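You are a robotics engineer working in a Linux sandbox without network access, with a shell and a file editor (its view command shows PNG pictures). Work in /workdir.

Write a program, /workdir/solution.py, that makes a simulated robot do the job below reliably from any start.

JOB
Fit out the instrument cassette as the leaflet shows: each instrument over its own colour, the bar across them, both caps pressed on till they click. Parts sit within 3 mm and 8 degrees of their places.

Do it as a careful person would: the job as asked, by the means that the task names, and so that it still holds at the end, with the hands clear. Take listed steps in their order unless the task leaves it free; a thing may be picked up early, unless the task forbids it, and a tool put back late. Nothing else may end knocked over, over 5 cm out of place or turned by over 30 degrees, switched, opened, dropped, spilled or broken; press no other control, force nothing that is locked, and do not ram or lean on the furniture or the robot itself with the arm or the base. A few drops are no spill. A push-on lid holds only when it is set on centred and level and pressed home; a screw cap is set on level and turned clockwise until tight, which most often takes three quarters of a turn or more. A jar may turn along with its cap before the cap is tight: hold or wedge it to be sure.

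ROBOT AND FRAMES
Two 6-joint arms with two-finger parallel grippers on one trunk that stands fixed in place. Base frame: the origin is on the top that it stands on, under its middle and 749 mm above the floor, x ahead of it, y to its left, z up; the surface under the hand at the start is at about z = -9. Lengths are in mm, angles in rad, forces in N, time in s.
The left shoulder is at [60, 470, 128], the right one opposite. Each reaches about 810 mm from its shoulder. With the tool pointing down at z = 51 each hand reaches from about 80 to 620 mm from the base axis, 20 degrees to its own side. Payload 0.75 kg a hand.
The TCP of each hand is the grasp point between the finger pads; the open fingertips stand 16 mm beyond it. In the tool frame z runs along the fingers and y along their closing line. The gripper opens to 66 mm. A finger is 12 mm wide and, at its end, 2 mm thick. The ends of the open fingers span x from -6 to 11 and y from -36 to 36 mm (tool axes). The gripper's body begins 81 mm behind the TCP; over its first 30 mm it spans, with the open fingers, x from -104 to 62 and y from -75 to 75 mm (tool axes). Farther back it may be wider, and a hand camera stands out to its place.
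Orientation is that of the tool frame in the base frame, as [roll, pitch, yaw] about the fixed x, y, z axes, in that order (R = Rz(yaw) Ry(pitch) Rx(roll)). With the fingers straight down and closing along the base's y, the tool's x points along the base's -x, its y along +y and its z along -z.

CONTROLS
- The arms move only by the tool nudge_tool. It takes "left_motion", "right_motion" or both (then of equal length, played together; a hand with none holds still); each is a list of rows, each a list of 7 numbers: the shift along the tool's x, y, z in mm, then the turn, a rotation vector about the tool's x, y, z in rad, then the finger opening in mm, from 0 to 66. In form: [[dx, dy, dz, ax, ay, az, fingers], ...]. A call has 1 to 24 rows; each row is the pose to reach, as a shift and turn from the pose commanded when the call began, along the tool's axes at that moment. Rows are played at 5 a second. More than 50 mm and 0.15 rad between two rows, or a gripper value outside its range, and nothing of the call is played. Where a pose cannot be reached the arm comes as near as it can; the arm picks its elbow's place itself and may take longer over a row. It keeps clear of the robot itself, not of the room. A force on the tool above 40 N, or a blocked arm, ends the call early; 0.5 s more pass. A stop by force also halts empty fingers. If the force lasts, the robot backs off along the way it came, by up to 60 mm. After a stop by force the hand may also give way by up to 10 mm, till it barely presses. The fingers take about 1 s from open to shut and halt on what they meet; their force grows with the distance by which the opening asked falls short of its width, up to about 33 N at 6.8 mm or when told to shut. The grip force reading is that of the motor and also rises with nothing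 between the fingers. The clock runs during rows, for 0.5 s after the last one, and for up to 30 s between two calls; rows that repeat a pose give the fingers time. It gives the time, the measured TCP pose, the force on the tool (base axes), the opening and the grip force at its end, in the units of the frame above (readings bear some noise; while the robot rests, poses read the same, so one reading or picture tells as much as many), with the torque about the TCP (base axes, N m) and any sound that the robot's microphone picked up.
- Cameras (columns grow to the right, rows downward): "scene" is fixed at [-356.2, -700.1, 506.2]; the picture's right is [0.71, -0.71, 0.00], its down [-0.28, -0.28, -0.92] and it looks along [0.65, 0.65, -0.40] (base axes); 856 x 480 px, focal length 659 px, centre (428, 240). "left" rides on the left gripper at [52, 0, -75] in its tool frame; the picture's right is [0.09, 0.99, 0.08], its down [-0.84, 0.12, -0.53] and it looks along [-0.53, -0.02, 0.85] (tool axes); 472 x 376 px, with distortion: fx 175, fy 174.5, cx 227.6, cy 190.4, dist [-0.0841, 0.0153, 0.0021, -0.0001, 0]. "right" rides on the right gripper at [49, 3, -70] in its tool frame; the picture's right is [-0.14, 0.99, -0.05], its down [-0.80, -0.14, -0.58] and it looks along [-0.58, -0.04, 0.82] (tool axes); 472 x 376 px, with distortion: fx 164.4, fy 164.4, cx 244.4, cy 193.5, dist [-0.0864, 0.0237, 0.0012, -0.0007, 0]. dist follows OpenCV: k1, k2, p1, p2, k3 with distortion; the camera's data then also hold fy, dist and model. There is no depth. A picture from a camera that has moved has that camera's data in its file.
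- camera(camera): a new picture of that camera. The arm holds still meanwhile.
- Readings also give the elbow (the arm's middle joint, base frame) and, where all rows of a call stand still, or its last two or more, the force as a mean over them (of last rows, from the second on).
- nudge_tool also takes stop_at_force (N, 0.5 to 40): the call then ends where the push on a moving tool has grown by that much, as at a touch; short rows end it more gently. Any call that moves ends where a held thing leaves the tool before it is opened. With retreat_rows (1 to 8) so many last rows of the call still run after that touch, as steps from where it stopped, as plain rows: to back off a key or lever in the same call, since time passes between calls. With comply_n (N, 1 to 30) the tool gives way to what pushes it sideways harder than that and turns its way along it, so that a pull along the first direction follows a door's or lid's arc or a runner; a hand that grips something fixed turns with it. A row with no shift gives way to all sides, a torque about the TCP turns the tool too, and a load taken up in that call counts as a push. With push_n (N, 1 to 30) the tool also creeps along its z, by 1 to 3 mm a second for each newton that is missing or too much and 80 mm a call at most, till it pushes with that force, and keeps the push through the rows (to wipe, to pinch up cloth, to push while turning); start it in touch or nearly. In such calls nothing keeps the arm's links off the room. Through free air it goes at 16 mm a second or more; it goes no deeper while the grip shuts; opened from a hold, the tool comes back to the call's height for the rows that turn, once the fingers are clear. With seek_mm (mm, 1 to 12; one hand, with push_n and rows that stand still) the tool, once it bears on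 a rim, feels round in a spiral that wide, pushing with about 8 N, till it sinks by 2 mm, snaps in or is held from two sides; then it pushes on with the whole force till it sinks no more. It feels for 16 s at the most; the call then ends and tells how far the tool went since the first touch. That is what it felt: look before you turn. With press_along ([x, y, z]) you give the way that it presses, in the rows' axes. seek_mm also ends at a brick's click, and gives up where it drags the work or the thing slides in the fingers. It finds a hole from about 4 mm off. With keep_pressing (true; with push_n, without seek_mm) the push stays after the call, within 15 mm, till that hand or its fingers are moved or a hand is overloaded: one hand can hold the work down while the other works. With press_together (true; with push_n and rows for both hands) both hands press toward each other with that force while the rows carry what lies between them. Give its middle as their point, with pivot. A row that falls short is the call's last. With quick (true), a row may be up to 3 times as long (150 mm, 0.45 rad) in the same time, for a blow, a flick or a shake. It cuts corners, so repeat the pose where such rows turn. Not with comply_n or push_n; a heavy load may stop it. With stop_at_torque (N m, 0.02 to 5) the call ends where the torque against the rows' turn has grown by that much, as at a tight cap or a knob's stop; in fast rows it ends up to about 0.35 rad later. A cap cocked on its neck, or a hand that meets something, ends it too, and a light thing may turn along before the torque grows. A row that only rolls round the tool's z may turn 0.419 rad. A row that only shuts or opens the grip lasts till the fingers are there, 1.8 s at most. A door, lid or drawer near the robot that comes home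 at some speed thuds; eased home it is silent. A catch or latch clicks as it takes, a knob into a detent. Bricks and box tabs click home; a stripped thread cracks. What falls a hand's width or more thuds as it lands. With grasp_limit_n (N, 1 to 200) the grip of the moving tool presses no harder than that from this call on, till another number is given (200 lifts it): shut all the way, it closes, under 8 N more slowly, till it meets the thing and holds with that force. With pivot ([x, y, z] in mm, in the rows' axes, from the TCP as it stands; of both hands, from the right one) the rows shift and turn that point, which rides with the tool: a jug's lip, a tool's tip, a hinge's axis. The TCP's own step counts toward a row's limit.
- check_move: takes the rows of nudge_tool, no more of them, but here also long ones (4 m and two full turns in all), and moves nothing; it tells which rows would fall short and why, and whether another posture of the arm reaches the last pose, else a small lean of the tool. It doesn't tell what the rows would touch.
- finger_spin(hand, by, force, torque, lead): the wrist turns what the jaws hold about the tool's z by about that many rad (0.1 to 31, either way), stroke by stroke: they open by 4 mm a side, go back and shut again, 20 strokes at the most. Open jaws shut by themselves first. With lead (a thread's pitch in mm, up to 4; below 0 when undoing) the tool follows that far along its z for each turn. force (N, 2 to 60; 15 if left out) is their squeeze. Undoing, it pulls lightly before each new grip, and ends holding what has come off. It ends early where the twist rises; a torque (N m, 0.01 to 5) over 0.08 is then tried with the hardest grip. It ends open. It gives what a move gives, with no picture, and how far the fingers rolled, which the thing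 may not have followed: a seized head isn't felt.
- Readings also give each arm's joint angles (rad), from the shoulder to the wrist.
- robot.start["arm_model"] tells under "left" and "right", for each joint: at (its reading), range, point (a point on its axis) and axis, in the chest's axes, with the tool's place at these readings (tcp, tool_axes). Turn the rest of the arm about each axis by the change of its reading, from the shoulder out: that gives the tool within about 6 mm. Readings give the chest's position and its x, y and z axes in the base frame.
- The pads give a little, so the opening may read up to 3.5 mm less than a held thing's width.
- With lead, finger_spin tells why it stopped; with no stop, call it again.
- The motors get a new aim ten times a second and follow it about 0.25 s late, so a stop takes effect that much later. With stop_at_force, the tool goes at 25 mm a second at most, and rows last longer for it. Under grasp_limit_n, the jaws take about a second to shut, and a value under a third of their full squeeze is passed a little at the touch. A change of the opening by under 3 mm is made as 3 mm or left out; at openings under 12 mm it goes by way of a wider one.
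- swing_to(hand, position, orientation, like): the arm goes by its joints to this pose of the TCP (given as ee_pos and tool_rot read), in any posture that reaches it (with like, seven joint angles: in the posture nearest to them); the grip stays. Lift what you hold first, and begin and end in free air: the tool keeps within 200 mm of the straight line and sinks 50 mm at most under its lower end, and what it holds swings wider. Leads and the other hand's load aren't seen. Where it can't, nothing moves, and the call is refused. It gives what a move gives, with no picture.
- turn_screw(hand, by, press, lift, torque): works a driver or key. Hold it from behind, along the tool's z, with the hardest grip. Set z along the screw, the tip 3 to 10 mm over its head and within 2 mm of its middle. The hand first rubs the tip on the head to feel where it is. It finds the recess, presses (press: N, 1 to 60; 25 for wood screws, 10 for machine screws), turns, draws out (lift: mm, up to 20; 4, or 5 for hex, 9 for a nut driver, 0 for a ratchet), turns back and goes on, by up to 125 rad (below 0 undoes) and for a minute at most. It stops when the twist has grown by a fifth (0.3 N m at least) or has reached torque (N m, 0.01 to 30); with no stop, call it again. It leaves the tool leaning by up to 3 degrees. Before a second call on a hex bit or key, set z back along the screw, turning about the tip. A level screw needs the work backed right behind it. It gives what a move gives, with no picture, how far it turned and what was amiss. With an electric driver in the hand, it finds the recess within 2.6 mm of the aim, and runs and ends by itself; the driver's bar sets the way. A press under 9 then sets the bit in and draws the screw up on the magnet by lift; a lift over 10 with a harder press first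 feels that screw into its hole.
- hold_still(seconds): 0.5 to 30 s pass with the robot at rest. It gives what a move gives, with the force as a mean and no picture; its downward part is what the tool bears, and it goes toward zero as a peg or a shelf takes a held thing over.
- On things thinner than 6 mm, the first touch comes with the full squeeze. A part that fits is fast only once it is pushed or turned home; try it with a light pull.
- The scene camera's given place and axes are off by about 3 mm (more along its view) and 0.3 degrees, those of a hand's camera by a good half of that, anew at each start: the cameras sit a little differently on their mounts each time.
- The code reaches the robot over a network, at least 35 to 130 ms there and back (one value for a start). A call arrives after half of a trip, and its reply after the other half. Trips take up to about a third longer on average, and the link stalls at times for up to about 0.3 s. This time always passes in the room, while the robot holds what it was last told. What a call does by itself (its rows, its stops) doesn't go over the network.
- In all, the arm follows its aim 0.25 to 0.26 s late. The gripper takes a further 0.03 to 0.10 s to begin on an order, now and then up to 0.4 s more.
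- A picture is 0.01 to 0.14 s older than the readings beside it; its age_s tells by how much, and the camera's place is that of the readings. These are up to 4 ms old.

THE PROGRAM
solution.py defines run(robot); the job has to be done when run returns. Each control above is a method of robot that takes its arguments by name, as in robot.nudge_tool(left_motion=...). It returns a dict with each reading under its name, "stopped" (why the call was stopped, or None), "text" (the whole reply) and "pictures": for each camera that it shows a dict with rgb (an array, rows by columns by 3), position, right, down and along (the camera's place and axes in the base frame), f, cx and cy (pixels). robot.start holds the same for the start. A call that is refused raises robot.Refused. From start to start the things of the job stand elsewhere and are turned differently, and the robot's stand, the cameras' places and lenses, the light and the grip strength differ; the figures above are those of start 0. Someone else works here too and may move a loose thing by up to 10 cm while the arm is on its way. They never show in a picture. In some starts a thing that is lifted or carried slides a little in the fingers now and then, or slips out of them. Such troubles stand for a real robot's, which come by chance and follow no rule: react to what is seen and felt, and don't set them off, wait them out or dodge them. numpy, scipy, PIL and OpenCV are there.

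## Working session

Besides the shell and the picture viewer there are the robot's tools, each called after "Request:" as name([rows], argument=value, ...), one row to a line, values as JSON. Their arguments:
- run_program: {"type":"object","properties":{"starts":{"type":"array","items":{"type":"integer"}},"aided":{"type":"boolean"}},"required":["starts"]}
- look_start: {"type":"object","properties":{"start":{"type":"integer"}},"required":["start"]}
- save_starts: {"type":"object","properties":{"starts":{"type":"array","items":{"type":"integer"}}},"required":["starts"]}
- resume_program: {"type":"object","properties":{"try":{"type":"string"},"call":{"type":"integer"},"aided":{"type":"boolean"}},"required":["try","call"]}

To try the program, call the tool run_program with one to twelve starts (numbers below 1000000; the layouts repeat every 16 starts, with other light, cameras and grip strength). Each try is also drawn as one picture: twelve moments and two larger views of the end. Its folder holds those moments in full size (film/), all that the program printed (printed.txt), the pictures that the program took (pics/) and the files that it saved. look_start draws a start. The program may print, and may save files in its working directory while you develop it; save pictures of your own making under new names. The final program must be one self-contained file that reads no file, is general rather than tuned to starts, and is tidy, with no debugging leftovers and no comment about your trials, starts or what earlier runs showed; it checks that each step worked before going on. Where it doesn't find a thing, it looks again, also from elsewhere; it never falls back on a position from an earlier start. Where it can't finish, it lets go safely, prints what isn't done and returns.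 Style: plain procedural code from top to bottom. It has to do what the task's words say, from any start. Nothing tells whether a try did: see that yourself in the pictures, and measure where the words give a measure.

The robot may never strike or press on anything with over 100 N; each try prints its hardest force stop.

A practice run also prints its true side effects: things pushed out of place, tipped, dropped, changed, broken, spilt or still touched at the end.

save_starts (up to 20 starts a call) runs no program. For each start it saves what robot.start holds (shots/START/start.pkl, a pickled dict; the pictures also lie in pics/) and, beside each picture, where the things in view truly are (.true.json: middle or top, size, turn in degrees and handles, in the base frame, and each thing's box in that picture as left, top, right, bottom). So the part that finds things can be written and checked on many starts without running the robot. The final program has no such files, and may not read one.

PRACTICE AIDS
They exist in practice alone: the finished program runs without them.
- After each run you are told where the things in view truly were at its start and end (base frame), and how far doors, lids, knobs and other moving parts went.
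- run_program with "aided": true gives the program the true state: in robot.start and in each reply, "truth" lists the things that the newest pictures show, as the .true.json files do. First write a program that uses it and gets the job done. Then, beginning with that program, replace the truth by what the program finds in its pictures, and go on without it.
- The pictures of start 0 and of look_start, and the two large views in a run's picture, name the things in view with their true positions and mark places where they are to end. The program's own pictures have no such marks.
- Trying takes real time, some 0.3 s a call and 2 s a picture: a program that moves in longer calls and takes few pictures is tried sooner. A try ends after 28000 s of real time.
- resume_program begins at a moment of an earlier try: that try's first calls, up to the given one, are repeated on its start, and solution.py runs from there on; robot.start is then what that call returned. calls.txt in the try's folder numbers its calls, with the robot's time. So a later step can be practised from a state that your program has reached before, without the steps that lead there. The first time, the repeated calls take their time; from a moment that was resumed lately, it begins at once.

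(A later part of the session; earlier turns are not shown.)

View /workdir/runs/056_start175/film.png

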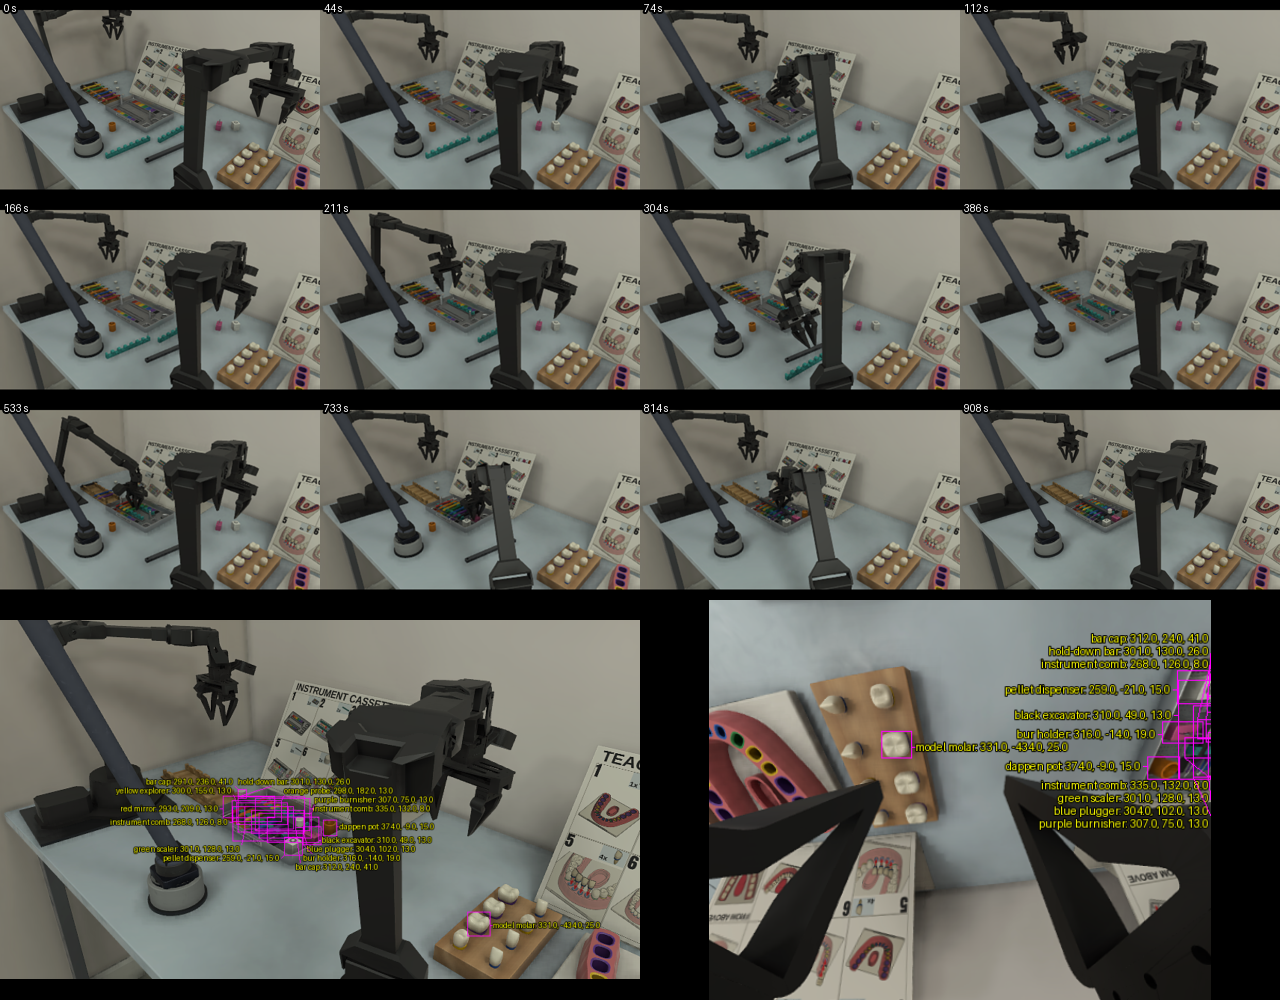

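```bash
cd /workdir && for d in runs/056_*; do echo "== $d $(md5sum < $d/solution.py | cut -c1-8)"; cat $d/printed.txt | head -12; done; echo; grep -nE "open\(|imread|imwrite|pickle|truth|DBG|np\.load|np\.save|start [0-9]|trial|earlier run" solution.py; grep -n "^import\|^from" solution.py; grep -n -i "click" solution.py
```

```text
== runs/056_start162 17f4f0c8
Trying again: the bur holder has moved
The cassette is fitted out.
== runs/056_start163 17f4f0c8
The cassette is fitted out.
== runs/056_start164 17f4f0c8
The cassette is fitted out.
== runs/056_start165 17f4f0c8
The cassette is fitted out.
== runs/056_start166 17f4f0c8
The cassette is fitted out.
== runs/056_start167 17f4f0c8
The cassette is fitted out.
== runs/056_start168 17f4f0c8
Trying again: the comb has moved
The cassette is fitted out.
== runs/056_start170 17f4f0c8
Trying again: the dispenser has moved
The cassette is fitted out.
== runs/056_start171 17f4f0c8
The cassette is fitted out.
== runs/056_start172 17f4f0c8
The cassette is fitted out.
== runs/056_start174 17f4f0c8
The cassette is fitted out.
== runs/056_start175 17f4f0c8
Trying again: the right arm stopped: stopped in row 8 (right hand): the held thing left the tool; the commanded pose is now the measured one
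The cassette is fitted out.

13:import collections
14:import contextlib
15:import functools
16:import itertools
18:import cv2
19:import numpy as np
20:from scipy.optimize import linear_sum_assignment
21:from scipy.spatial import ConvexHull, cKDTree
22:from scipy.spatial.transform import Rotation
235:    WORLD["clicks"] += "snap" in str(reply.get("heard"))
1681:    kind, clicks = ARMS[hand]["load"]["part"]["kind"], WORLD["clicks"]
1701:        if (down and centred) or WORLD["clicks"] > clicks:
1706:def press_till_click(hand, home, clicks):
1707:    """Press down ever harder till more than so many clicks have been heard or the tool slips below home.
1715:            if WORLD["clicks"] > clicks or home[2, 3] - tool[2, 3] > 4 or force > 36:
1721:def press_on_top(hand, part, tool, clicks):
1727:    press_till_click(hand, tool, clicks)
1755:    part, clicks = ARMS[hand]["load"]["part"], WORLD["clicks"]
1765:        press_till_click(hand, tool, clicks)
1769:    if part["kind"] == "cap" and WORLD["clicks"] > clicks:
1774:        press_on_top(hand, part, tool, clicks)
1775:        if WORLD["clicks"] == clicks:
1776:            raise Setback("the cap has not clicked")
1785:                 parts=[], walls=[], leaflets=[], rails=[], obstacles=[], berth=BERTHS[0], clicks=0, working="left")
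```

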